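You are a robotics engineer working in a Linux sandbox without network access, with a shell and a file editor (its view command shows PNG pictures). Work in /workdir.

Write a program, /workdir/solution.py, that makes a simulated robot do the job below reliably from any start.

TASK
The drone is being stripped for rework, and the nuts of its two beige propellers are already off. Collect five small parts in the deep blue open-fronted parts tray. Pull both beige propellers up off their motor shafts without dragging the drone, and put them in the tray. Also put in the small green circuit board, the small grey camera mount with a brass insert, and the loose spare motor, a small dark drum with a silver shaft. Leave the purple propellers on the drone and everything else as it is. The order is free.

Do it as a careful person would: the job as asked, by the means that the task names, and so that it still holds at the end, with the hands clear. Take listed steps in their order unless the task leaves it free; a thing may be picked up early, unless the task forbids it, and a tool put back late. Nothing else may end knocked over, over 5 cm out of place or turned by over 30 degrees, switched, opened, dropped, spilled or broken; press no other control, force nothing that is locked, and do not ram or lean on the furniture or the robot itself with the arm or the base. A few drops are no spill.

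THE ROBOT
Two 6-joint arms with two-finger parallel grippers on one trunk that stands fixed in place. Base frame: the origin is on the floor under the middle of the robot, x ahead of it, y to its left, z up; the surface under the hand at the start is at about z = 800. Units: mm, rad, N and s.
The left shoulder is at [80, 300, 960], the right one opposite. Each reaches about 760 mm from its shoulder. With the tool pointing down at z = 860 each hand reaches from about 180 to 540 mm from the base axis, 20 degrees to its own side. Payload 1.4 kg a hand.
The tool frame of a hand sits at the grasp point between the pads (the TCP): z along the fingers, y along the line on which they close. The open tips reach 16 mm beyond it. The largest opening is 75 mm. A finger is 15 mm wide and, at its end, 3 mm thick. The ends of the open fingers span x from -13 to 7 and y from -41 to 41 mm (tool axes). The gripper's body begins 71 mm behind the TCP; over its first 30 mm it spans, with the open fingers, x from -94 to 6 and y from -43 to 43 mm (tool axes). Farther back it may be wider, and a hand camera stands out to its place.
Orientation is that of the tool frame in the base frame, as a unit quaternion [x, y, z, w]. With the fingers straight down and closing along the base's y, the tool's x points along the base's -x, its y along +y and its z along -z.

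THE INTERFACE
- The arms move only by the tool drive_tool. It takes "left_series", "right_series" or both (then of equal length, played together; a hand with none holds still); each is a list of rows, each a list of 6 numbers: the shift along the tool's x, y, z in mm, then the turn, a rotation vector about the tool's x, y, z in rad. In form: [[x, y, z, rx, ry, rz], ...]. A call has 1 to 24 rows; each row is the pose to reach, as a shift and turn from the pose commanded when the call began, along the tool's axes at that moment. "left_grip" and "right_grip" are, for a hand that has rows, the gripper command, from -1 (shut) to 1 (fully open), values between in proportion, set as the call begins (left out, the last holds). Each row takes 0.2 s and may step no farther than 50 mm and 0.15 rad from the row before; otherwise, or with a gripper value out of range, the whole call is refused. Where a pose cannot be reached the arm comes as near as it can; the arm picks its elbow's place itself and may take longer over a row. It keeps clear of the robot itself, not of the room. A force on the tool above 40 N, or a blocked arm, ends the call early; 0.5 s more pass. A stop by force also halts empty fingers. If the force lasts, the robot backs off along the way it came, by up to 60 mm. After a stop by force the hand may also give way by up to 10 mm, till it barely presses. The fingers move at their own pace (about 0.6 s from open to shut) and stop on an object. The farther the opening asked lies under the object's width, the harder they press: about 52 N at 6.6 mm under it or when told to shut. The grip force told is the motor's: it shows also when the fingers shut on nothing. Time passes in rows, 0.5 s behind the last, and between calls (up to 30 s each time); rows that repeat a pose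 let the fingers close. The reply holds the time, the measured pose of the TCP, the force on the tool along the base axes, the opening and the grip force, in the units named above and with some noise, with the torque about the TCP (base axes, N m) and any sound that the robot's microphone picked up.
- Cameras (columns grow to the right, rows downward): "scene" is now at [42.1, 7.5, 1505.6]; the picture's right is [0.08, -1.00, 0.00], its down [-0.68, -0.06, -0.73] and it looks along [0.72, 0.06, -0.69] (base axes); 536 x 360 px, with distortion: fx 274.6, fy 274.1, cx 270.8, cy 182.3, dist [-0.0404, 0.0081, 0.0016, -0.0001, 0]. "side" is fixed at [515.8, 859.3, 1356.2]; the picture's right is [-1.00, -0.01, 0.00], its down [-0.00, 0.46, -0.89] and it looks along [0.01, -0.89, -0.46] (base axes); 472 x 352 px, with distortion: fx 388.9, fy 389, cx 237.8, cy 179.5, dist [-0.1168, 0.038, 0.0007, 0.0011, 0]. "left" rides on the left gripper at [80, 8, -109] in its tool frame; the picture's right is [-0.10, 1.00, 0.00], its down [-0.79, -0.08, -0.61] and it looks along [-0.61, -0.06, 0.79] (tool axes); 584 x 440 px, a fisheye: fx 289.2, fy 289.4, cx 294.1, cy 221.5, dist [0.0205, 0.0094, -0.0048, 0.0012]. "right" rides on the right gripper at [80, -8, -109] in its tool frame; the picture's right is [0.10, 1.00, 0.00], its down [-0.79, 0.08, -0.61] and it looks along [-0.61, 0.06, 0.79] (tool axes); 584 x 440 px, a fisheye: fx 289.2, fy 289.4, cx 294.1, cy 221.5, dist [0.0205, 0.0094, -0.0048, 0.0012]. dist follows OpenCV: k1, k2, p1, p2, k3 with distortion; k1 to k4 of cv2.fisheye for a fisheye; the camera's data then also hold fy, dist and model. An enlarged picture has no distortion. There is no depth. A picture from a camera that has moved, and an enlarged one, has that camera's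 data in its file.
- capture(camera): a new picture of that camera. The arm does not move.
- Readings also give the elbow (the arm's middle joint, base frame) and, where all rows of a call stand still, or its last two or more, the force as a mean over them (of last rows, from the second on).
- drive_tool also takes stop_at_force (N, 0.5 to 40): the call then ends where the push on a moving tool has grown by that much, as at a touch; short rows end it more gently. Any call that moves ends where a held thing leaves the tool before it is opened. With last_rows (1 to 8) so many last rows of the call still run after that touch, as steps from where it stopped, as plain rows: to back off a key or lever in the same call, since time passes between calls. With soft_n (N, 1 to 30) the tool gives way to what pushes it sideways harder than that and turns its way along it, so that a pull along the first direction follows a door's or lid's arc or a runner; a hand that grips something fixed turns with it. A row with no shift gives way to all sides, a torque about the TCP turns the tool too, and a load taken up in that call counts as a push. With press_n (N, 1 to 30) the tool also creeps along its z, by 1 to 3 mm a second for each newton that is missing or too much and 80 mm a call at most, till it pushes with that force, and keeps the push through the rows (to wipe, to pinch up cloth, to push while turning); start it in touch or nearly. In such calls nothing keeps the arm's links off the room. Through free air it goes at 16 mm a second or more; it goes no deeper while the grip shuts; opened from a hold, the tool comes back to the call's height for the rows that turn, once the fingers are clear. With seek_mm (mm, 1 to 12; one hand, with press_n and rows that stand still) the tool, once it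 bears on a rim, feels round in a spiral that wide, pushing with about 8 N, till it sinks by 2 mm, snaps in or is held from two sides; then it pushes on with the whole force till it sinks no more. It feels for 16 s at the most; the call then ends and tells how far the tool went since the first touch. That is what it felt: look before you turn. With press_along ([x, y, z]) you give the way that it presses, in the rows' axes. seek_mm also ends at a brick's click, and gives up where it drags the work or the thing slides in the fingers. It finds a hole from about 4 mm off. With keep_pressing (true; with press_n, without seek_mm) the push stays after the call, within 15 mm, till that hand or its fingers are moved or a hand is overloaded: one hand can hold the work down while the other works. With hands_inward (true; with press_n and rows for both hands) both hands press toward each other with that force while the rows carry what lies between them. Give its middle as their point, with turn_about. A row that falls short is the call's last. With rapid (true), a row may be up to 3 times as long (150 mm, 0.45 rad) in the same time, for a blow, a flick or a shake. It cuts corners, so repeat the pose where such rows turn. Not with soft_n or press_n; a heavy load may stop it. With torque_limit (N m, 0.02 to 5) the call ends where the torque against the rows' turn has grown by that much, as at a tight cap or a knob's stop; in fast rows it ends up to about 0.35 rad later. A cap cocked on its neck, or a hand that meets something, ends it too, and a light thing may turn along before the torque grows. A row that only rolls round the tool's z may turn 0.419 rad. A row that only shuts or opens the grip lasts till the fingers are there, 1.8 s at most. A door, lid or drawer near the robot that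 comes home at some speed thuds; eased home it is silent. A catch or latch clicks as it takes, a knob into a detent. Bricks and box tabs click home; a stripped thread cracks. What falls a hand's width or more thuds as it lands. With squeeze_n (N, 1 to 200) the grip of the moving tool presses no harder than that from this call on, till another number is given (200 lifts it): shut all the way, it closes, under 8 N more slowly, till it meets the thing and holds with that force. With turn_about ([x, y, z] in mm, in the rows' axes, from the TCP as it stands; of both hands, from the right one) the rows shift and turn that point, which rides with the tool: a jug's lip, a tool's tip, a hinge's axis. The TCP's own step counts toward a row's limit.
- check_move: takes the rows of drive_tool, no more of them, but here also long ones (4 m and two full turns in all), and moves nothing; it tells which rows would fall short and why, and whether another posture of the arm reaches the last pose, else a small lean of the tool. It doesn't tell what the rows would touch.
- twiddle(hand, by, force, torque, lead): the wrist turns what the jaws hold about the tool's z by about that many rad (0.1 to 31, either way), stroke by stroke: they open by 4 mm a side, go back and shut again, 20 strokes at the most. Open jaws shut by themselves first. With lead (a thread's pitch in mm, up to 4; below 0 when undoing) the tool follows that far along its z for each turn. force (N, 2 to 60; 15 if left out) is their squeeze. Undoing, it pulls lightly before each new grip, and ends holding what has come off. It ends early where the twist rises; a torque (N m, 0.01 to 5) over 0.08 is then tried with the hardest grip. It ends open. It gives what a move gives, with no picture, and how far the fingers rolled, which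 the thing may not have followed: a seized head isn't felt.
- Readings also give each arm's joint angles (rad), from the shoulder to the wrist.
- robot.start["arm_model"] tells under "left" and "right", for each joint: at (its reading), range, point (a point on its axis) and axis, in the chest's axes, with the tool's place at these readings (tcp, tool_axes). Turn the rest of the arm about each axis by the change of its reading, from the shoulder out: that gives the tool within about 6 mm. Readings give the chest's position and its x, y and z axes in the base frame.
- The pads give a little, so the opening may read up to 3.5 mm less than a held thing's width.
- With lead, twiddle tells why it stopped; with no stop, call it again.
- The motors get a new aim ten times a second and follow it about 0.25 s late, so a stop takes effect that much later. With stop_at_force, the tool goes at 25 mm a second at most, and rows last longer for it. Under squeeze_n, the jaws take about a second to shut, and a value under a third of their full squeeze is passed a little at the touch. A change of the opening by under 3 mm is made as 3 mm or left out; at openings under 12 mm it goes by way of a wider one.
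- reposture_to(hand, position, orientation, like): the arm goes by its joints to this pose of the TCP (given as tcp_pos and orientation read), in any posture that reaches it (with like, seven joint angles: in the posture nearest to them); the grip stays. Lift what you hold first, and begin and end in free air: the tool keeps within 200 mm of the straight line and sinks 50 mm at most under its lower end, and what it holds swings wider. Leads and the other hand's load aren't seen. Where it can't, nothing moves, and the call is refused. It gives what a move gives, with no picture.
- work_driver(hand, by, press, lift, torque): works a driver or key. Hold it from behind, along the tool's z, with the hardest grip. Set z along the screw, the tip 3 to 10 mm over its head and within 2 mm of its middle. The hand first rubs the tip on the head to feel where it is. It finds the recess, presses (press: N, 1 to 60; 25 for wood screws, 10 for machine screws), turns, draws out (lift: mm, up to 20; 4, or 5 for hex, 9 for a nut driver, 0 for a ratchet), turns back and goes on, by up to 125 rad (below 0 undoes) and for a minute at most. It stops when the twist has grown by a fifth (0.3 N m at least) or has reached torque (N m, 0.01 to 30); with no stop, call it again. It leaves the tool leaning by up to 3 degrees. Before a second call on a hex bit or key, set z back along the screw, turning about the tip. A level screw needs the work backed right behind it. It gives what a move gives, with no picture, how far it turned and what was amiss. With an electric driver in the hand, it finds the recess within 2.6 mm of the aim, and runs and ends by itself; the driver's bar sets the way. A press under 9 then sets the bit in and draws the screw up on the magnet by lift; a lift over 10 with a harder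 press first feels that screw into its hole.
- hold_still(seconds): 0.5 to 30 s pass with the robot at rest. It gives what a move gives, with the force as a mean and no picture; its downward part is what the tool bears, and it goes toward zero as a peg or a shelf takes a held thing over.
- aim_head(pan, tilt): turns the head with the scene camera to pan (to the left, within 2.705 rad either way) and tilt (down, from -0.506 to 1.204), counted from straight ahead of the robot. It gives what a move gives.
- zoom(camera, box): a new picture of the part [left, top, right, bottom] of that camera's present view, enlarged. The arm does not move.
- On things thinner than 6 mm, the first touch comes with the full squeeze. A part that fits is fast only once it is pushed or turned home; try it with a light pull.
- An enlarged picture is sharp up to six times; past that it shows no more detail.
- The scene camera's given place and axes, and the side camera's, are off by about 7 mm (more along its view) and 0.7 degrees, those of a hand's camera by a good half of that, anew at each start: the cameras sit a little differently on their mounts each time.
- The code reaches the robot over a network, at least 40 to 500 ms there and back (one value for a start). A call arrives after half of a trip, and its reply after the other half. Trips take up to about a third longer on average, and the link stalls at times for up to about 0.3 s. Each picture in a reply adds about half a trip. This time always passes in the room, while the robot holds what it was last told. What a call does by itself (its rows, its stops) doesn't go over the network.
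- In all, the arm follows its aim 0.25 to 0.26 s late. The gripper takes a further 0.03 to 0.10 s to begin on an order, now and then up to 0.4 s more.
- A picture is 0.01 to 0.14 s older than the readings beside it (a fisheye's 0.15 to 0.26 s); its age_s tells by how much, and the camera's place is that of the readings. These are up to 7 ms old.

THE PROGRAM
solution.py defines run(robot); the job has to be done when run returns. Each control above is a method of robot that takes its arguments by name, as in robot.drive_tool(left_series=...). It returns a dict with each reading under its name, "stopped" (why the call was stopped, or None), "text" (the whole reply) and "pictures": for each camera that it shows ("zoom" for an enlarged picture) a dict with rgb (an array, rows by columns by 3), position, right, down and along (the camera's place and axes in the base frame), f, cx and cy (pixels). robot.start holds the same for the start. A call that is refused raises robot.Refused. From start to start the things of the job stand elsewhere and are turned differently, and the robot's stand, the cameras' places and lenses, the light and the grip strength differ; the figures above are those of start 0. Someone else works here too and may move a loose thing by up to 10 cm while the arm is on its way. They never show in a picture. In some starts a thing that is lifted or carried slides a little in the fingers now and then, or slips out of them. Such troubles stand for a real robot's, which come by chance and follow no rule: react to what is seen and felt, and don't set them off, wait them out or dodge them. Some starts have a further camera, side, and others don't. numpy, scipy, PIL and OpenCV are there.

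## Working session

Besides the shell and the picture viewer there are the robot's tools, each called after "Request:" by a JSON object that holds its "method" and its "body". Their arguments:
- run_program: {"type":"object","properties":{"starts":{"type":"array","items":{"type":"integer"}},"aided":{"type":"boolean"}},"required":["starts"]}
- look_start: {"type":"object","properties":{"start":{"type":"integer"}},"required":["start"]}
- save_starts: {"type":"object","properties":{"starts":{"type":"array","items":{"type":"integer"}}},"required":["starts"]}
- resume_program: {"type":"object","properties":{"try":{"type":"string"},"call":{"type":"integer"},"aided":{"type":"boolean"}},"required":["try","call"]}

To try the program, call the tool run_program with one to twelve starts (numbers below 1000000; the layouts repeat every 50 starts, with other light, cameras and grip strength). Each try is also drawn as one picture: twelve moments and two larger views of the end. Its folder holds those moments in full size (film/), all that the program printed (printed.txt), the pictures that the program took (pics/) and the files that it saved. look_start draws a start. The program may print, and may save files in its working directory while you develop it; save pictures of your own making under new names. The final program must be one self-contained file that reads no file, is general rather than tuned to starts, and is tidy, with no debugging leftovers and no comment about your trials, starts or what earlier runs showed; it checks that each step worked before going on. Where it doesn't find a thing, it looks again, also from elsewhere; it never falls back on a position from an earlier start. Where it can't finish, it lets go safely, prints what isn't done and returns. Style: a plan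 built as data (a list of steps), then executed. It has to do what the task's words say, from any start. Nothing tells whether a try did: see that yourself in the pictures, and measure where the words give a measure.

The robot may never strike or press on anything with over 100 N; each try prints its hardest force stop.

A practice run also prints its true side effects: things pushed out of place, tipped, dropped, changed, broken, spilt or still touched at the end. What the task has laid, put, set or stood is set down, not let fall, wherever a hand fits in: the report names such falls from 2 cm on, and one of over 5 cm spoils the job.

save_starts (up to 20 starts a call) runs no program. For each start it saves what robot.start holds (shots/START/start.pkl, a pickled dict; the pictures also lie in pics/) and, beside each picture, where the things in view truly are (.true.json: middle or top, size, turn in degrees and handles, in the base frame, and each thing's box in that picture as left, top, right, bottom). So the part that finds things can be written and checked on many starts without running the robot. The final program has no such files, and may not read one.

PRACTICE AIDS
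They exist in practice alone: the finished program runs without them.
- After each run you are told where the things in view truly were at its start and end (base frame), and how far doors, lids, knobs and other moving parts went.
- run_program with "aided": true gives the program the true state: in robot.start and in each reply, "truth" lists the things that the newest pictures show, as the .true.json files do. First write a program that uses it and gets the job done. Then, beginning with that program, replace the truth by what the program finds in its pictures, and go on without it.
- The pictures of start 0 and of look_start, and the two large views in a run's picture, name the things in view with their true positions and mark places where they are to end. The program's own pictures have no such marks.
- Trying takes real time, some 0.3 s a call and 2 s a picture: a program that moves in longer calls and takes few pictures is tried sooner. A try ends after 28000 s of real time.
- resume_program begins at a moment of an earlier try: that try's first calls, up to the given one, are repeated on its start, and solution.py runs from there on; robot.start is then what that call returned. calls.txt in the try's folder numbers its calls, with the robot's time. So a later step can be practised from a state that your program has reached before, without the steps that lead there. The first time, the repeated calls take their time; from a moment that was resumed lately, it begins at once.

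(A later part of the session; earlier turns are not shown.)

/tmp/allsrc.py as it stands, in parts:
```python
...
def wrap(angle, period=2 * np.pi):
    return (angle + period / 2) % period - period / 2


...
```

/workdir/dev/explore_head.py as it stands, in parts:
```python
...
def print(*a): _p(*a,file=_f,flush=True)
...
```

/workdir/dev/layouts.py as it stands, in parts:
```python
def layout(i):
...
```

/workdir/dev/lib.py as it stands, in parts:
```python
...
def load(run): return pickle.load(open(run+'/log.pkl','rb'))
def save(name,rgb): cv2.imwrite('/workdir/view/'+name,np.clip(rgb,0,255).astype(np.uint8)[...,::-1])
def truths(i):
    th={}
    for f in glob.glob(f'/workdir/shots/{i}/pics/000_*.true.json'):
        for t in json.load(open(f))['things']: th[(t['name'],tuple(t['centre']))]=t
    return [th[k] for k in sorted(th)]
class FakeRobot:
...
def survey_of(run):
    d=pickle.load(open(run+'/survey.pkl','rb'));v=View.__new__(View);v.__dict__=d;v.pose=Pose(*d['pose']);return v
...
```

```bash
cd /workdir && cat src/30_see.py
```

```text
# ---------------------------------------------------------------- finding things

BLADE_LENGTH, BLADE_PITCH, HUB_HEIGHT = 65.0, rad(22), 7.0
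MOUNTED_LEVEL, BELL_LEVEL, MOTOR_SPACING = BENCH + 42.0, BENCH + 38.0, 181.0
DRUM_RADIUS, DRUM_HEIGHT = 14.0, 19.0
TRAY_LENGTH, TRAY_WIDTH, TRAY_HEIGHT, TRAY_FRONT, TRAY_FLOOR = 235.0, 146.0, 125.0, 62.0, 3.0
THIRDS = np.arange(3) * 2 * np.pi / 3
RING = np.array([heading(a) for a in rad(np.arange(0, 360, 10))])


@dataclass
class Thing:
    """Something seen. Its x axis runs along its long side, or along a blade; p is on what it rests on."""
    kind: str
    p: np.ndarray
    yaw: float = 0.0
    score: float = 0.0

    @property
    def pose(self):
        return Pose(self.p, turn(self.yaw * UP))


def around(point, radius):
    return (point[0] - radius, point[0] + radius), (point[1] - radius, point[1] + radius)


def peaks(score, least, apart):
    """Local maxima of a score picture, the best first."""
    tops = np.argwhere((score >= cv2.dilate(score, np.ones((apart, apart)))) & (score > least))
    return sorted(map(tuple, tops), key=lambda at: -score[at])


def disc(radius):
    return cv2.getStructuringElement(cv2.MORPH_ELLIPSE, (2 * radius + 1, 2 * radius + 1))


def rectangles(mask, seen, grid, least_area):
    """Middle, heading of the long side, both sides' lengths and the filled share of each blob wholly in sight."""
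    cell = grid[1, 0, 0] - grid[0, 0, 0]
    hidden = cv2.dilate(np.pad(~seen[1:-1, 1:-1], 1, constant_values=True).astype(np.uint8), disc(1)) > 0
    for contour in cv2.findContours(mask.astype(np.uint8), cv2.RETR_EXTERNAL, cv2.CHAIN_APPROX_NONE)[0]:
        columns, rows = contour[:, 0].T
        area = cv2.contourArea(contour) * cell ** 2
        if area > least_area and not hidden[rows, columns].any():
            middle, sides, angle = cv2.minAreaRect(grid[rows, columns, :2].astype(np.float32))
            yield (np.r_[middle, BENCH], rad(angle + 90 * (sides[0] < sides[1])),
                   np.sort(sides)[::-1] + cell, area / np.prod(sides))


def find_boards(view, area):
    grid = level_grid(*area, BENCH + 1.5, 0.8)
    rgb, seen = view.sample(view.rgb, grid)
    r, g, b = np.moveaxis(blur(rgb, 0.7), -1, 0)
    green = (g > 1.15 * r + 4) & (g > 1.1 * b + 3)
    mask = cv2.morphologyEx((green & seen).astype(np.uint8), cv2.MORPH_CLOSE, disc(6))
    return [Thing("board", middle, yaw, filled - abs(sides - 36).sum() / 20)
            for middle, yaw, sides, filled in rectangles(mask, seen, grid, 700) if abs(sides - 36).max() < 7]


def find_mounts(view, area):
    """Pale grey plates of the mount's size; one that shows a brass insert scores higher."""
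    grid = level_grid(*area, BENCH + 2.5, 0.8)
    rgb, seen = view.sample(view.rgb, grid)
    rgb = blur(rgb, 0.7)
    pale = np.log(rgb.min(-1) + 10)
    brass = (rgb[..., 0] > 1.45 * rgb[..., 2] + 12) & (rgb[..., 1] > 1.15 * rgb[..., 2] + 6)
    grey = seen & ((rgb.min(-1) > 0.72 * rgb.max(-1)) | brass)
    found = []
    for level in np.log([140, 110, 85, 65, 50]):
        mask = cv2.morphologyEx((grey & ((pale > level) | brass)).astype(np.uint8), cv2.MORPH_OPEN, disc(3))
        for middle, yaw, sides, filled in rectangles(cv2.morphologyEx(mask, cv2.MORPH_CLOSE, disc(3)), seen, grid, 900):
            if abs(sides - [45, 33]).max() < 6 and filled > 0.78:
                i, j = np.round((middle - grid[0, 0])[:2] / 0.8).astype(int)
                insert = brass[max(i - 28, 0):i + 29, max(j - 28, 0):j + 29].sum()
                found.append(Thing("mount", middle, yaw, filled - abs(sides - [44.5, 32.5]).sum() / 15 + (8 < insert < 200)))
    return distinct(found, 20)


def distinct(things, apart):
    kept = []
    for thing in sorted(things, key=lambda t: -t.score):
        if all(np.linalg.norm(thing.p - other.p) > apart for other in kept):
            kept.append(thing)
    return kept


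def find_motors(view, area, level=BENCH + DRUM_HEIGHT):
    """Upright motors: a round spoked top at that level over a dark drum, with a bright shaft."""
    grid = level_grid(*area, level, 1.0)
    light, red = np.log(view.rgb.mean(-1) + 10), np.log(view.rgb[..., 0] + 10.0)
    flat, seen = view.sample(light, grid)
    inner, outer = (np.pad(disc(r), 18 - r).astype(np.float32) for r in (13, 18))
    rough = cv2.filter2D(flat, -1, inner / inner.sum() - (outer - inner) / (outer - inner).sum())
    rough[cv2.erode(seen.astype(np.uint8), disc(16)) == 0] = 0
    shifts, found = level_grid((-6, 6.1), (-6, 6.1), 0, 0.5).reshape(-1, 1, 3), []
    for at in peaks(rough, 0.2, 15)[:60]:
        rim, outside = (view.sample(light, grid[at] + shifts + radius * RING)[0] for radius in (13.0, 15.3))
        edge = np.clip(rim - outside, -0.3, 0.9).mean(1)
        top = grid[at] + shifts[edge.argmax(), 0]
        facing = RING[RING @ unit((view.pose.p - top) * [1, 1, 0]) > 0.55]
        drum = np.median(view.sample(red, top + DRUM_RADIUS * facing - UP * np.arange(5.0, 13)[:, None, None])[0])
        spokes = view.sample(light, top + RING * np.arange(6.0, 11)[:, None, None])[0]
        colour = view.sample(view.rgb, top + RING * np.arange(6.0, 14)[:, None, None])[0].mean((0, 1))
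        shaft = view.sample(light, top + 1.5 * RING[::6] + UP * np.arange(7.0, 13)[:, None, None])[0].max(1).mean()
        score = min(edge.max() / 0.3, (spokes.mean() - drum) / 0.8, spokes.std() / 0.2, (shaft - drum) / 1.2)
        if score > 0.7 and colour.min() > 0.72 * colour.max():
            found.append(Thing("motor", top - UP * DRUM_HEIGHT, 0.0, score))
    return distinct(found, 20)


def paleness(view):
    return np.log(view.rgb[..., :2].min(-1) + 25.0)


def fit_propeller(view, centre, yaw):
    """Refine a propeller's hub and heading from the middle lines of its blades; or None."""
    pale, across, radii = paleness(view), np.arange(-13, 13.1, 0.5), np.arange(24.0, 57, 2)
    for _ in range(3):
        rows, misses = [], []
        for angle in yaw + THIRDS:
            along, side = heading(angle), heading(angle + np.pi / 2)
            strip, seen = view.sample(pale, centre + radii[:, None, None] * along + across[None, :, None] * side)
            for radius, line, whole in zip(radii, strip, seen.all(1)):
                top = 18 + line[18:-18].argmax()
                floors = np.percentile(line[:top], 15), np.percentile(line[top:], 15)
                low, high = (np.flatnonzero(line < (line[top] + floor) / 2) for floor in floors)
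                if whole and line[top] - max(floors) > 0.12 and (low < top).any() and (high > top).any():
                    rows.append([side[0], side[1], radius])
                    misses.append((across[low[low < top].max()] + across[high[high > top].min()]) / 2)
        if len(rows) < 25:
            return None
        rows, misses = np.array(rows), np.array(misses)
        fit = least_squares(lambda s: np.r_[rows @ s - misses, 0.2 * s[:2]], np.zeros(3), loss="soft_l1", f_scale=0.5)
        centre, yaw = centre + [fit.x[0], fit.x[1], 0], yaw + fit.x[2]
    return (centre, yaw) if (abs(fit.fun[:-2]) < 1.5).sum() >= 28 else None


def find_propellers(view, area, level=BENCH + HUB_HEIGHT / 2):
    """Beige three-bladed propellers lying flat at that level."""
    cell = 1.5
    grid = level_grid(*area, level, cell)
    pale, seen = view.sample(paleness(view), grid)
    pale[~seen] = np.median(pale[seen]) if seen.any() else 0
    offsets = level_grid((-60, 61), (-60, 61), 0, cell)
    angles = rad(np.arange(0, 360, 5))
    blades = []
    for angle in angles:
        along, across = offsets @ heading(angle), offsets @ heading(angle + np.pi / 2)
        strips = [((along > 22) & (along < 58) & (abs(across - at) < 2.2)).astype(np.float32) for at in (0, -13, 13)]
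        middle, left, right = (cv2.filter2D(pale, -1, strip / strip.sum()) for strip in strips)
        blades.append(middle - np.maximum(left, right))
    scores = np.reshape(blades, (3, -1) + pale.shape).min(0)
    best, found = scores.max(0), []
    for at in peaks(best, 0.15, 21)[:12]:
        fit = fit_propeller(view, grid[at], angles[scores[:, at[0], at[1]].argmax()])
        if fit is not None:
            lines = fit[0] + np.array([heading(fit[1] + a) for a in THIRDS])[:, None] * np.arange(14.0, 40, 2)[:, None]
            r, g, b = np.median(view.sample(view.rgb, lines)[0], axis=1).T
            if ((0.82 * r < g) & (g < 1.3 * r) & (b < 1.25 * g)).all():
                found.append(Thing("propeller", fit[0] - UP * HUB_HEIGHT / 2, fit[1], best[at]))
    return distinct(found, 25)


def tray_faces():
    """The tray's floor and walls; its x axis points to the low front."""
    x, y = TRAY_LENGTH / 2, TRAY_WIDTH / 2
    walls = (((x, y), (-x, y), TRAY_HEIGHT), ((x, -y), (-x, -y), TRAY_HEIGHT), ((-x, y), (-x, -y), TRAY_HEIGHT),
             ((x, y), (x, -y), TRAY_FRONT), ((x, y), (x, y - 11), TRAY_HEIGHT), ((x, -y), (x, 11 - y), TRAY_HEIGHT))
    return np.array([[(x, y, 0), (-x, y, 0), (-x, -y, 0), (x, -y, 0)]] +
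                    [[(*a, 0), (*b, 0), (*b, top), (*a, top)] for a, b, top in walls], float)


def tray_outline(view, tray):
    """1 where the tray shows in a picture without distortion, or with little."""
    drawn = np.zeros((2 * view.height, 2 * view.width), np.uint8)
    for face in view.pixels(tray.pose.carry(tray_faces())):
        cv2.fillConvexPoly(drawn, np.round((np.clip(face, -2e3, 4e3) * 2 + 0.5) * 16).astype(np.int32), 255, shift=4)
    return cv2.resize(drawn, (view.width, view.height), interpolation=cv2.INTER_AREA) / np.float32(255)


def find_tray(view, last=None):
    """Fit the tray's outline to the deep blue in a picture, trying first where it was last seen; or None."""
    view = view.reduced(450)
    blue = cv2.morphologyEx(tray_colour(view.rgb) * view.usable, cv2.MORPH_OPEN, disc(1))
    contours = cv2.findContours(blue.astype(np.uint8), cv2.RETR_EXTERNAL, cv2.CHAIN_APPROX_NONE)[0]
    if not contours:
        return None
    largest = max(map(cv2.contourArea, contours))
    cv2.drawContours(blue, [c for c in contours if cv2.contourArea(c) > 0.05 * largest], -1, 2, cv2.FILLED)
    blue = ((blue == 2) & view.usable).astype(np.float32)

    def tray_at(x):
        return Thing("tray", np.array([x[0], x[1], BENCH]), x[2] / 100)

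    def misfit(x):
        return (abs(tray_outline(view, tray_at(x)) - blue) * view.usable).sum() / (blue.sum() + 1)

    def refine(x, step):
        return minimize(misfit, x, method="Nelder-Mead",
                        options=dict(initial_simplex=np.vstack([x, x + step * np.eye(3)]), xatol=0.2, fatol=1e-3))

    fit = last and refine(np.r_[last.p[:2], last.yaw * 100], 3.0)
    if not fit or fit.fun > 0.05:
        middle = view.on_level(np.argwhere(blue).mean(0)[::-1], BENCH + TRAY_HEIGHT / 2)
        starts = sorted((np.r_[middle[:2], 100 * yaw] for yaw in rad(np.arange(0, 180, 15))), key=misfit)[:2]
        fit = min((refine(x + [0, 0, 100 * half], 10.0) for x in starts for half in (0, np.pi)), key=lambda f: f.fun)
    return replace(tray_at(fit.x), score=1 - fit.fun) if fit.fun < 0.15 else None
```

```bash
cd /workdir && for f in dev/build.sh dev/show.sh dev/lib.py dev/log.py dev/layouts.py dev/t13.py dev/ex5.py dev/g_face.py dev/ex7.py dev/grid.py; do echo "#### $f"; cat $f; done; ls runs; ls runs/012_start1
```

```text
#### dev/build.sh
#!/bin/bash
cd /workdir; cat src/[1-4]*.py "$@" dev/log.py > solution.py; python3 -c "import ast;ast.parse(open('solution.py').read())"
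#### dev/show.sh
#!/bin/bash
cd /workdir; R=${1:-$(ls -d runs/* | tail -1)}; sed 's/\.0\b//g;s/np.float[0-9]*//g;s/array//g;s/  */ /g;s/\[ /[/g;s/\. / /g;s/\.\]/]/g' $R/out.txt | cut -c1-${W:-190}
#### dev/lib.py
import glob,pickle,sys,json,time
_src=''.join(open(f).read() for f in sorted(glob.glob('/workdir/src/[1-8]*.py')))
exec(compile(_src,'allsrc','exec'))
open('/tmp/allsrc.py','w').write(_src)
np.set_printoptions(precision=1,suppress=True,linewidth=190)
def load(run): return pickle.load(open(run+'/log.pkl','rb'))
def save(name,rgb): cv2.imwrite('/workdir/view/'+name,np.clip(rgb,0,255).astype(np.uint8)[...,::-1])
def truths(i):
    th={}
    for f in glob.glob(f'/workdir/shots/{i}/pics/000_*.true.json'):
        for t in json.load(open(f))['things']: th[(t['name'],tuple(t['centre']))]=t
    return [th[k] for k in sorted(th)]
class FakeRobot:
    def __init__(s,i): s.start=pickle.load(open(f'/workdir/shots/{i}/start.pkl','rb'))
def survey_of(run):
    d=pickle.load(open(run+'/survey.pkl','rb'));v=View.__new__(View);v.__dict__=d;v.pose=Pose(*d['pose']);return v
def montage(ims,cols,name='g.png',scale=1):
    H=max(i.shape[0] for i in ims);W=max(i.shape[1] for i in ims);t=[]
    for i in ims:
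        c=np.zeros((H,W,3),np.uint8);c[:i.shape[0],:i.shape[1]]=np.clip(i,0,255) if i.ndim==3 else np.clip(i,0,255)[...,None];t.append(cv2.resize(c,None,fx=scale,fy=scale,interpolation=cv2.INTER_AREA if scale<1 else cv2.INTER_CUBIC))
    while len(t)%cols:t.append(np.zeros_like(t[0]))
    save(name,np.vstack([np.hstack(t[r:r+cols]) for r in range(0,len(t),cols)]))
#### dev/log.py


# ---- development only
import pickle,time,traceback
np.set_printoptions(precision=1,suppress=True,linewidth=190)
_f=open("out.txt","w")
def dbg(*a): print('[%d]'%len(_LOG),*a,file=_f,flush=True)
_LOG=[]
class Logged:
    def __init__(s,r): s._r=r;s.start=r.start;s.Refused=r.Refused
    def __getattr__(s,name):
        def f(**kw):
            o=getattr(s._r,name)(**kw);_LOG.append((name,kw,o))
            if o.get('stopped'): dbg('STOPPED',o['stopped'])
            for l in o.get('text','').split('\n'):
                if not any(l.startswith(x) for x in('clock','left_','right_','chest','head pan','taken','left joints allow','right joints allow')) and 'times; it has' not in l: dbg('TEXT',l)
            return o
        return f
_run=run
def run(robot):
    try: _run(Logged(robot))
    except Exception: dbg(traceback.format_exc());raise
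    finally: pickle.dump((robot.start,_LOG),open('log.pkl','wb'))
#### dev/layouts.py
def layout(i):
    T=truths(i);g=lambda n:[t for t in T if t['name']==n]
    P=sorted([t for t in g('propeller') ],key=lambda t:t['centre'][0])
    b=[t for t in P if t['size'][:2]==[102.0,114.0]][0]['centre'];d=np.array([b[0]-696,b[1]+124,0])
    bn=g('parts bin')[0];th=lambda t,k:Thing(k,np.array(t['centre']),rad(t['yaw']))
    tray=Thing('tray',np.array([*bn['centre'][:2],800]),rad(bn['yaw']-90))
    parts={k:[th(t,k) for t in g(n) if t['centre'][2]!=806] for k,n in(('board','circuit board'),('mount','printed camera mount'),('motor','spare motor'))}
    return dict(d=d,A=Thing('propeller',np.array([703,70,842.])+d,rad(4)),B=Thing('propeller',np.array([698,-111,842.])+d,rad(33)),tray=tray,**{k:v[0] for k,v in parts.items() if v})
#### dev/t13.py
exec(open('/workdir/dev/lib.py').read());exec(open('/workdir/dev/layouts.py').read())
def face(prop,h,b,psi,s,r=42,al=rad(22)):
    cd=-heading(b+h*np.pi/2)*np.cos(al)-UP*np.sin(al);n=np.cross(cd,heading(b))
    z=np.cos(psi)*cd-np.sin(psi)*heading(b);y=s*n;R=np.array([np.cross(y,z),y,z]).T
    return Pose(prop.p+heading(b)*r+UP*1.5-R@[-1,0,4],R)
for i in range(29):
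    Lo=layout(i);R=FakeRobot(i);t=Lo['tray'];a=Arm(R,'left')
    room=Room([Room.box(t,(-117.5,65),(-75,75),925),Room.box(t,(65,90),(-75,75),905),Room.box(t,(90,117.5),(-75,75),880)])
    res=[]
    for bs in(Lo['A'].yaw+THIRDS,rad(np.arange(40,150,10))):
        best=(-99,)
        for b in bs:
            for psi in rad(np.arange(-30,61,7.5)):
                for s in(1,-1):
                    G=face(Lo['A'],1,b,psi,s)
                    if a.slack(G)<.05: continue
                    c=arm_clearance(a,G,room,20)
                    if c>best[0]: best=(round(c),*np.degrees([b,psi]).round(),s,round(a.joints(G)[2],2))
        res.append(np.array(best))
    print(i,Lo['d'][:2],t.p[:2],*res)
#### dev/ex5.py
MODE='%MODE%'
def zoom_at(robot,cam,view,P,size):
    u=view.pixels(np.array(P,float));hw=size/2*view.focal[0]/np.linalg.norm(P-view.pose.p);hh=hw*view.height/view.width
    return View(robot.zoom(camera=cam,box=[float(u[0]-hw),float(u[1]-hh),float(u[0]+hw),float(u[1]+hh)])['pictures']['zoom'])
def park(arm):
    az=0.7 if arm.side=='left' else 0.0
    return arm.links([az,-0.4,1.55,0.5,-0.5*(arm.side=='left')*-1+0.25*(arm.side!='left')*-1,0])[0]
def run(robot):
    A={h:Arm(robot,h) for h in('left','right')};far=Room([[0,0,0,1,1,0]])
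    for a in A.values():
        a.move(a.pose().shifted([0,0,60]))
        a.drive(thinned(a.commanded,[a.links(a.joints(a.commanded)+np.array([0,-.15,0,-.15,0,0])*t)[0] for t in np.linspace(0,1,5)]))
        a.drive(free_way(a,park(a),far,75));a.grip(75,rows=2)
        dbg(a.side,a.pose().p,a.calibrate_camera(a.look()),a.camera.p)
    robot.aim_head(pan=0.1,tilt=0.95);sc=View(robot.capture(camera='scene')['pictures']['scene']);M=BenchMap()
    for P in ([450,-200,800],[450,400,800],[450,100,800]): M.add(zoom_at(robot,'scene',sc,np.array(P),500))
    z=zoom_at(robot,'scene',sc,np.array([700,-80,842]),520)
    props=find_propellers(z,MOUNTED_LEVEL,(520,850),(-350,250))[:2];props.sort(key=lambda t:t.p[1])
    def fix(a):
        f=M.locate(a.look(),reach=40)
        if f: p0=a.pose();a.correct(*f);dbg('fix',p0.twist_to(a.pose())*[1,1,1,57,57,57])
        else: dbg('nofix')
    def truth(a):
        return [(*t['centre'],t['yaw'],t['tilt']) for t in a.reply.get('truth',[]) if t['name']=='racing drone' or t['name']=='propeller' and np.linalg.norm(np.array(t['centre'])-a.pose().p)<90]
    for a,prop in ((A['right'],props[0]),(A['left'],props[1])):
        z=zoom_at(robot,'scene',sc,prop.p,200);prop.p,prop.yaw=fit_propeller(z,prop.p,prop.yaw)
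        d=prop.p-a.root;az=np.arctan2(d[1],d[0])
        bl=az+np.pi+wrap(prop.yaw-az-np.pi,2*np.pi/3);dbg(prop,'az',np.degrees([az,bl]))
        G,w0=grasp(a,prop,az,bl)
        dbg('slack',a.slack(a.as_read(G)),a.joints(a.as_read(G)))
        a.drive(free_way(a,reachable(a,Pose(a.root*[1,1,0]+heading(az)*400+[0,0,1010],tool_axes(az,.3))),far,75));a.grip(w0);fix(a)
        H=G.shifted(-G.R[:,2]*90+UP*30)
        a.drive(free_way(a,reachable(a,H.shifted(UP*60)),far,w0));a.drive(thinned(a.commanded,[reachable(a,H)]));a.grip(w0,rows=2);fix(a)
        H=G.shifted(BACK(G))
        a.move(H,10);dbg('settle',a.settle(H,1.5));fix(a);dbg('settle',a.settle(H,1.5))
        final(a,G,H);dbg('at',a.pose().p-G.p,a.force(),truth(a))
        def shots():
            hv=View(robot.capture(camera=a.side)['pictures'][a.side])
            zoom_at(robot,a.side,hv,hv.pose.carry((a.camera.inverse()).carry([0,0,10])),110)
            sv=View(robot.start['pictures']['side']);zoom_at(robot,'side',sv,prop.p,220)
        shots()
        a.grip(0,squeeze=SQ,rows=8);dbg('closed',a.opening(),a.reply[a.side+'_grasp_force'],a.pose().p-G.p,a.force(),truth(a))
        shots()
        P0=a.pose();R0=a.read_pose();C0=a.commanded;hub=prop.p+R0.p-P0.p
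        b=unit((G.p-prop.p)*[1,1,0]);axis=AXIS(a,b)
        def about(P,ang):
            T=turn(axis*ang);return Pose(hub+T@(P.p-hub),T@P.R)
        lead=R0.twist_to(C0)
        for k in range(1,12):
            goal=about(R0,rad(3*k));m=a.read_pose().twist_to(about(R0,rad(3*k-3)));lead[:3]+=.4*m[:3]
            a.drive([goal.nudged(lead)]);dbg('rock',k,a.pose().p-P0.p,np.degrees(P0.twist_to(a.pose())[3:]),a.force(),np.array(a.reply[a.side+'_torque'])*10,a.opening(),truth(a))
            if 'pop' in a.reply['text']: break
        shots()
        for k in range(3):
            m=a.read_pose().twist_to(R0);a.drive(a.commanded.line_to(a.commanded.nudged(m),3,.05));dbg('back',k,a.pose().p-P0.p,np.degrees(P0.twist_to(a.pose())[3:]),a.force(),a.opening(),truth(a))
        for k in range(1,22):
            m=a.pose().twist_to(P0);m[2]=4;m[:2]*=.3;m[3:]*=.3
            a.drive([a.commanded.nudged(m*.5),a.commanded.nudged(m)]);dbg('lift',k,a.pose().p-P0.p,np.degrees(P0.twist_to(a.pose())[3:]),a.force(),a.opening(),truth(a))
            if a.pose().p[2]-P0.p[2]>24: break
        shots()
        a.drive(thinned(a.commanded,[reachable(a,G.shifted(UP*70-heading(az)*60))]));dbg('up',a.opening(),truth(a));a.drive(free_way(a,park(a),far,10))
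#### dev/g_face.py
SQ=40;RR=42
def AXIS(a,b): return b if a.side=='right' else np.cross(b,UP)
def BACK(G): return -G.R[:,2]*35
def final(a,G,H):
    a.push_by(G.p-H.p,4);dbg('settle',a.settle(G,2))
def grasp(a,prop,az,bl):
    h=1 if a.side=='left' else -1;al=rad(22);best=None
    for b in prop.yaw+THIRDS:
        cd=-heading(b+h*np.pi/2)*np.cos(al)-UP*np.sin(al);n=np.cross(cd,heading(b))
        for psi in rad(np.arange(-30,61,10)):
            for s in(1,-1):
                z=np.cos(psi)*cd-np.sin(psi)*heading(b);y=s*n;R=np.array([np.cross(y,z),y,z]).T
                G=Pose(prop.p+heading(b)*RR+UP*1.5-R@[-1,0,4],R);r=a.as_read(G)
                c=arm_clearance(a,r,Room([[0,0,0,1,1,0]]),24)
                if a.slack(r)>.1 and c>12:
                    sc=min(c,30)-abs(psi)*10+20*min(a.slack(r),.4)
                    if best is None or sc>best[0]: best=(sc,G,np.degrees([b,psi]),s,c)
    dbg(best[2:])
    return best[1],20
#### dev/ex7.py
def park(arm):
    return arm.links([0.7,-0.4,1.55,0.5,0.5,0] if arm.side=='left' else [0,-0.4,1.55,0.5,-0.25,0])[0]
def run(robot):
    A={h:Arm(robot,h) for h in('left','right')};far=Room([[0,0,0,1,1,0]])
    for a in A.values():
        a.drive(thinned(a.commanded,[reachable(a,a.commanded.shifted(UP*h),rad(45)) for h in range(10,111,10)]))
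        a.drive(free_way(a,park(a),far,75));a.grip(75,rows=2)
        dbg(a.side,a.pose().p,a.calibrate_camera(a.look()),a.camera.p)
    H=Head(robot);v=H.survey();pickle.dump(v.__dict__|{'pose':(v.pose.p,v.pose.R)},open('survey.pkl','wb'))
    a=A['left']
    for P in([400,50,1000],[450,250,1030]):
        d=np.array(P)-a.root
        a.drive(free_way(a,reachable(a,Pose(np.array(P,float),tool_axes(np.arctan2(d[1],d[0]))),rad(45)),far,75));a.grip(75,rows=2);a.look()
#### dev/grid.py
import sys,cv2,numpy as np
# grid.py out cols scale files...
out,cols,sc=sys.argv[1],int(sys.argv[2]),float(sys.argv[3])
ims=[cv2.imread(f) for f in sys.argv[4:]]
names=[f.split('/')[-1][:-4] for f in sys.argv[4:]]
H=max(i.shape[0] for i in ims);W=max(i.shape[1] for i in ims)
t=[]
for i,n in zip(ims,names):
    c=np.zeros((H,W,3),np.uint8);c[:i.shape[0],:i.shape[1]]=i
    c=cv2.resize(c,None,fx=sc,fy=sc,interpolation=cv2.INTER_AREA if sc<1 else cv2.INTER_CUBIC)
    cv2.putText(c,n,(3,14),0,0.5,(0,255,255),1);t.append(c)
while len(t)%cols:t.append(np.zeros_like(t[0]))
cv2.imwrite(out,np.vstack([np.hstack(t[r:r+cols]) for r in range(0,len(t),cols)]))
003_start0
004_start0
005_start15
005_start20
005_start3
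006_start0
007_start0
008_start0
009_start0
010_start0
010_start12
011_start0
011_start12
012_start1
012_start13
012_start16
012_start19
012_start21
012_start25
012_start26
012_start7
calls.txt
film
film.png
log.pkl
out.txt
pics
printed.txt
solution.py
survey.pkl
```

View /workdir/start0/pics/000_scene.png

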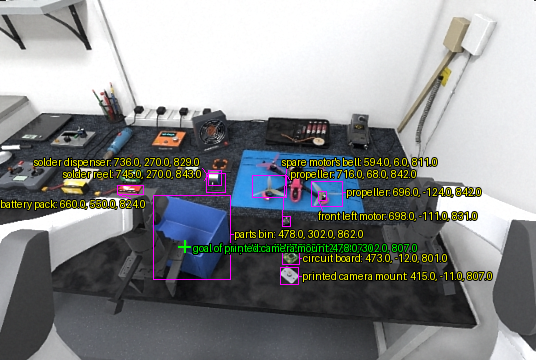

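```bash
cd /workdir && cat > dev/t17.py <<'E'
exec(open('/workdir/dev/lib.py').read());exec(open('/workdir/dev/layouts.py').read())
v=survey_of('runs/012_start1');save('g.png',v.rgb)
for i in range(29):
    L=layout(i);print(i,L['d'][:2],'tray',L['tray'].p[:2],round(np.degrees(wrap(L['tray'].yaw))),*[(k[:2],*L[k].p[:2].astype(int).tolist(),round(np.degrees(L[k].yaw))) for k in('board','mount','motor') if k in L])
E
python3 dev/t17.py | tr -d "'"; ls runs/011_start0/film runs/011_start0/pics
```

```text
0 [0. 0.] tray [478. 302.] 77 (bo, 473, -12, -137) (mo, 415, -11, 52) (mo, 594, 6, -168)
1 [  0. -50.] tray [452. 189.] 61 (bo, 340, -13, 66) (mo, 462, -20, -103) (mo, 542, 21, -31)
2 [-50.   0.] tray [402. 288.] 90 (bo, 497, 70, 24) (mo, 367, 83, 110) (mo, 427, 141, -48)
3 [50. 50.] tray [490. 420.] -97 (bo, 409, 241, 114) (mo, 495, 89, -139) (mo, 476, 215, 97)
4 [ -50. -150.] tray [389. 206.] 28 (bo, 477, 13, -3) (mo, 449, -218, -46)
5 [   0. -100.] tray [454. 244.] 38 (bo, 388, 72, -81) (mo, 532, -166, -28) (mo, 474, 34, -33)
6 [  0. -50.] tray [436. 207.] 163 (bo, 455, 6, -89) (mo, 474, -62, 166) (mo, 457, 62, 119)
7 [0. 0.] tray [448. 274.] -164 (bo, 395, 142, -97) (mo, 535, -63, -69) (mo, 567, 111, 158)
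8 [   0. -100.] tray [401. 251.] 72 (bo, 469, -123, -143) (mo, 442, 12, -28) (mo, 590, 51, 11)
9 [-50. -50.] tray [398. 241.] -176 (bo, 393, -39, 48) (mo, 458, -13, -41) (mo, 447, 105, -44)
10 [  0. -50.] tray [425. 260.] -83 (bo, 498, 104, 131) (mo, 544, -74, 84) (mo, 452, 57, 157)
11 [ 50. -50.] tray [481. 271.] 19 (bo, 404, 21, -75) (mo, 520, 114, 114) (mo, 594, 107, -39)
12 [-100. -100.] tray [368. 205.] -87 (bo, 427, 9, -179) (mo, 380, -126, -62) (mo, 350, -56, 112)
13 [ 50. -50.] tray [525. 350.] -155 (bo, 528, 141, 57) (mo, 452, -25, 82)
14 [  0. -50.] tray [448. 329.] -77 (bo, 492, -37, -90) (mo, 496, 135, 12) (mo, 490, 68, 23)
15 [50. 50.] tray [464. 424.] 108 (bo, 606, 145, 166) (mo, 565, -33, -87) (mo, 514, 231, -32)
16 [ -50. -150.] tray [400. 147.] 123 (bo, 352, -150, 58) (mo, 467, -191, 11) (mo, 454, -119, 139)
17 [-50. -50.] tray [410. 262.] -75 (bo, 350, 48, -25) (mo, 401, -113, -54) (mo, 457, 51, -70)
18 [ -50. -150.] tray [388. 263.] 163 (bo, 299, -48, 1) (mo, 486, -170, 9) (mo, 434, -89, -34)
19 [ -50. -150.] tray [431. 307.] -66 (bo, 309, 61, 31) (mo, 472, -220, 26) (mo, 547, -127, 141)
20 [50. 50.] tray [494. 446.] -28 (bo, 558, 164, 154) (mo, 506, 162, 86) (mo, 563, 66, -160)
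21 [0. 0.] tray [475. 402.] -16 (bo, 349, 200, -178) (mo, 517, 7, -32) (mo, 424, 144, 3)
22 [50.  0.] tray [485. 312.] 73 (bo, 451, 63, -170) (mo, 490, -45, 130) (mo, 501, 32, 146)
23 [   0. -100.] tray [512. 266.] -81 (bo, 544, 78, 5) (mo, 528, -104, -99) (mo, 492, 66, -148)
24 [   0. -100.] tray [494. 335.] -113 (bo, 476, -135, -50) (mo, 547, -142, -169) (mo, 598, 16, -12)
25 [50.  0.] tray [482. 385.] -150 (bo, 464, 167, 85) (mo, 564, 32, 69) (mo, 646, 84, 27)
26 [  0. -50.] tray [433. 218.] 113 (bo, 394, 2, 165) (mo, 549, 8, 112) (mo, 465, 1, -4)
27 [ -50. -150.] tray [425. 260.] -147 (bo, 517, 3, 115) (mo, 393, -210, 1) (mo, 360, -2, 174)
28 [-50. -50.] tray [395. 303.] -102 (bo, 496, -17, 61) (mo, 505, -99, 108) (mo, 533, 200, 83)
runs/011_start0/film:
00_0s.png
01_6s.png
02_19s.png
03_26s.png
04_34s.png
05_46s.png
06_52s.png
07_63s.png
08_70s.png
09_75s.png
10_86s.png
11_92s.png

runs/011_start0/pics:
000_left.json
000_left.png
000_right.json
000_right.png
000_scene.json
000_scene.png
000_side.json
000_side.png
006_left.json
006_left.png
012_right.json
012_right.png
014_scene.json
014_scene.png
015_zoom.json
015_zoom.png
016_zoom.json
016_zoom.png
017_zoom.json
017_zoom.png
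018_zoom.json
018_zoom.png
019_zoom.json
019_zoom.png
023_right.json
023_right.png
028_right.json
028_right.png
032_right.json
032_right.png
037_right.json
037_right.png
038_zoom.json
038_zoom.png
039_zoom.json
039_zoom.png
042_right.json
042_right.png
043_zoom.json
043_zoom.png
044_zoom.json
044_zoom.png
057_right.json
057_right.png
058_zoom.json
058_zoom.png
059_zoom.json
059_zoom.png
074_right.json
074_right.png
075_zoom.json
075_zoom.png
076_zoom.json
076_zoom.png
080_zoom.json
080_zoom.png
```

View /workdir/view/g.png

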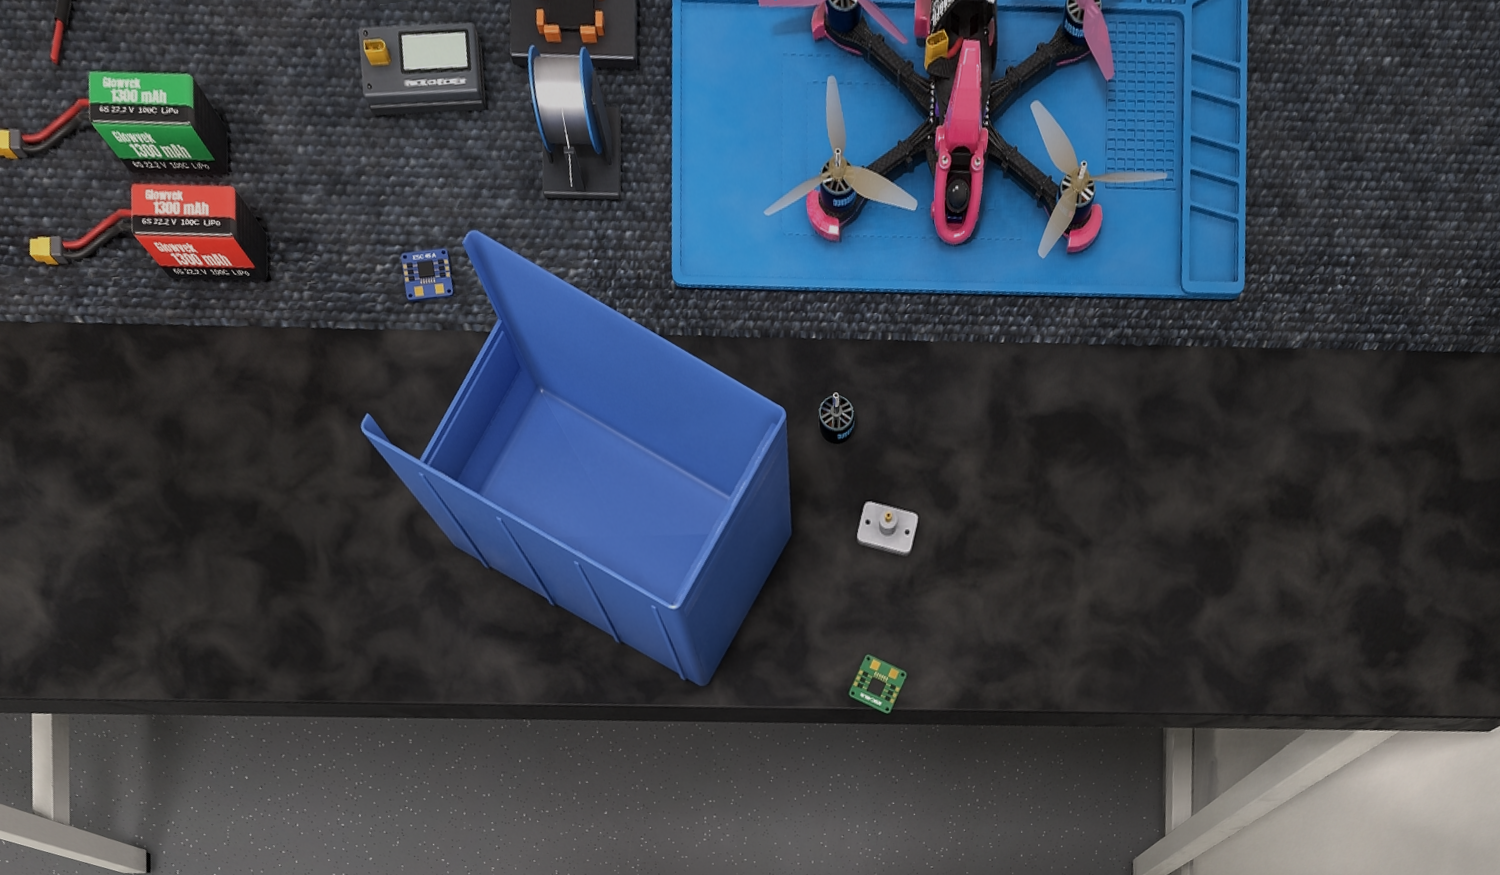

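```bash
cd /workdir && cat > dev/t18.py <<'E'
exec(open('/workdir/dev/lib.py').read());exec(open('/workdir/dev/layouts.py').read())
import collections
keys=collections.Counter();odd=collections.Counter()
for r in glob.glob('runs/*/log.pkl'):
    try: st,log=load(r[:-8])
    except Exception as e: continue
    for name,kw,o in log:
        for k in o: keys[(name,k)]+=1
        if o.get('stopped'): odd['STOP '+o['stopped'][:150]]+=1
        for l in o['text'].split('\n'):
            if not any(l.startswith(x) for x in('clock','left_','right_','chest','head pan','taken','left joints allow','right joints allow')) and 'times; it has' not in l: odd[l[:200]]+=1
print([k[1] for k in keys if k[0]=='drive_tool']);print([k[1] for k in keys if k[0]=='capture'])
for k,v in odd.most_common(14): print(v,k)
for t in truths(1):
    print(t['name'],t['centre'],t['size'],t['yaw'])
print([i for i in range(29) if 'side' in FakeRobot(i).start['pictures']])
E
python3 dev/t18.py
```

```text
['stopped', 'text', 'clock', 'left_tcp_pos', 'left_orientation', 'left_force', 'left_torque', 'left_gripper_width', 'left_grasp_force', 'left_joint angles', 'left_elbow', 'right_tcp_pos', 'right_orientation', 'right_force', 'right_torque', 'right_gripper_width', 'right_grasp_force', 'right_joint angles', 'right_elbow', "right joints allow a turn about the tool's z of", 'chest position', 'chest axes', 'head pan, tilt', 'pictures', 'left_mean force', 'right_mean force', "left joints allow a turn about the tool's z of", 'truth', 'heard', 'the right forearm leant on something, up to 21 N', 'the right forearm leant on something, up to 35 N', 'the right forearm leant on something, up to 39 N', 'hardest press of base, trunk or arm so far', 'stops so far', 'stopped in row 1 (right hand)', 'right hand out of reach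, approached as far as the arm can', 'stopped in row 1 (left hand)', 'stopped in row 2 (right hand)', 'stopped in row 12 (right hand)', 'stopped in row 8 (right hand)']
['stopped', 'text', 'taken', 'pictures', 'truth']
14 hardest press of base, trunk or arm so far: 34 N
14 stops so far: 1
3 heard: pop
1 the right forearm leant on something, up to 21 N
1 the right forearm leant on something, up to 35 N
1 STOP stopped in row 1 (right hand): the arm was blocked (forearm on something outside); the commanded pose is now the measured one
1 the right forearm leant on something, up to 39 N
1 stopped in row 1 (right hand): the arm was blocked (forearm on something outside); the commanded pose is now the measured one
1 right hand out of reach, approached as far as the arm can: row 1 (row 1: the arm is stretched; short by 4.0 mm and 0.017 rad)
1 right hand out of reach, approached as far as the arm can: row 1 (row 1: the arm is stretched; short by 3.0 mm and 0.017 rad)
1 right hand out of reach, approached as far as the arm can: row 1 (row 1: the arm is stretched; short by 6.0 mm and 0.0 rad)
1 right hand out of reach, approached as far as the arm can: row 1 (row 1: the arm is stretched; short by 8.0 mm and 0.017 rad)
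1 right hand out of reach, approached as far as the arm can: row 1 (row 1: the arm is stretched; short by 5.0 mm and 0.0 rad)
1 right hand out of reach, approached as far as the arm can: row 1 (row 1: the arm is stretched; short by 4.0 mm and 0.0 rad)
battery pack [660.0, 500.0, 824.0] [76.0, 38.0, 39.0] -90.0Traceback (most recent call last):
  File "/workdir/dev/t18.py", line 15, in <module>
    print(t['name'],t['centre'],t['size'],t['yaw'])
                                ~^^^^^^^^
KeyError: 'size'
```

```bash
cd /workdir && cat > dev/t18.py <<'E'
exec(open('/workdir/dev/lib.py').read());exec(open('/workdir/dev/layouts.py').read())
for t in truths(1)+truths(16):
    print({k:v for k,v in t.items() if k not in('box',)})
print([i for i in range(29) if 'side' in FakeRobot(i).start['pictures']])
E
python3 dev/t18.py | cut -c1-200 | awk '!s[substr($0,1,28)]++'
```

```text
{'name': 'battery pack', 'centre': [660.0, 500.0, 824.0], 'size': [76.0, 38.0, 39.0], 'yaw': -90.0, 'tilt': 0, 'foot_top_z': [805.0, 844.0]}
{'name': 'brass insert', 'centre': [462.0, -20.0, 817.0], 'moves': 'slides', 'axis': [0.0, 0.0, -1.0], 'now': -0.0, 'shut_open': [0.0, 5.0]}
{'name': 'circuit board', 'centre': [340.0, -13.0, 801.0], 'size': [36.0, 36.0, 3.0], 'yaw': 66.0, 'tilt': 0, 'foot_top_z': [800.0, 803.0]}
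{'name': 'front left motor', 'centre': [698.0, -161.0, 831.0], 'handles': [[698.0, -161.0, 830.0]], 'moves': 'turns', 'axis': [0.0, 0.0, 1.0], 'pivot': [698.0, -161.0, 824.0], 'now': 0.0, 'shut_open':
{'name': 'front right motor', 'centre': [703.0, 20.0, 831.0], 'handles': [[703.0, 20.0, 830.0]], 'moves': 'turns', 'axis': [0.0, 0.0, 1.0], 'pivot': [703.0, 20.0, 824.0], 'now': 0.0, 'shut_open': [0.0
{'name': 'parts bin', 'centre': [452.0, 189.0, 862.0], 'size': [150.0, 235.0, 125.0], 'yaw': 151.0, 'tilt': 0, 'foot_top_z': [800.0, 925.0], 'handles': [[508.0, 289.0, 865.0]]}
{'name': 'printed camera mount', 'centre': [462.0, -20.0, 807.0], 'size': [44.0, 32.0, 14.0], 'yaw': -103.0, 'tilt': 0, 'foot_top_z': [800.0, 814.0]}
{'name': 'propeller', 'centre': [696.0, -174.0, 842.0], 'size': [102.0, 114.0, 7.0], 'yaw': -90.0, 'tilt': 0, 'foot_top_z': [838.0, 845.0]}
{'name': 'racing drone', 'centre': [768.0, -72.0, 853.0], 'size': [273.0, 255.0, 92.0], 'yaw': 117.0, 'tilt': 0, 'foot_top_z': [807.0, 899.0]}
{'name': 'solder reel', 'centre': [745.0, 220.0, 843.0], 'moves': 'turns', 'axis': [0.0, -1.0, 0.0], 'pivot': [745.0, 220.0, 843.0], 'now': -0.0, 'shut_open': [0.0, 360.0]}
{'name': 'spare motor', 'centre': [542.0, 21.0, 802.0], 'size': [26.0, 26.0, 3.0], 'yaw': -31.0, 'tilt': 0, 'foot_top_z': [800.0, 803.0]}
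{'name': "spare motor's bell", 'centre': [542.0, 21.0, 811.0], 'moves': 'turns', 'axis': [0.0, 0.0, 1.0], 'pivot': [542.0, 21.0, 804.0], 'now': -0.0, 'shut_open': [0.0, 360.0]}
{'name': 'front battery strap', 'centre': [741.0, -173.0, 865.0], 'moves': 'turns', 'axis': [-0.03, -1.0, 0.0], 'pivot': [740.0, -173.0, 846.0], 'now': -0.0, 'shut_open': [-12.0, 35.0]}
{'name': 'silicone work mat', 'centre': [748.0, -175.0, 808.0], 'size': [450.0, 305.0, 6.0], 'yaw': -90.0, 'tilt': 0, 'foot_top_z': [805.0, 811.0]}
[0, 1, 2, 3, 4, 5, 6, 7, 8, 9, 10, 11, 12, 13, 14, 15, 16, 17, 18, 19, 20, 21, 22, 23, 24, 25, 26, 27, 28]
```

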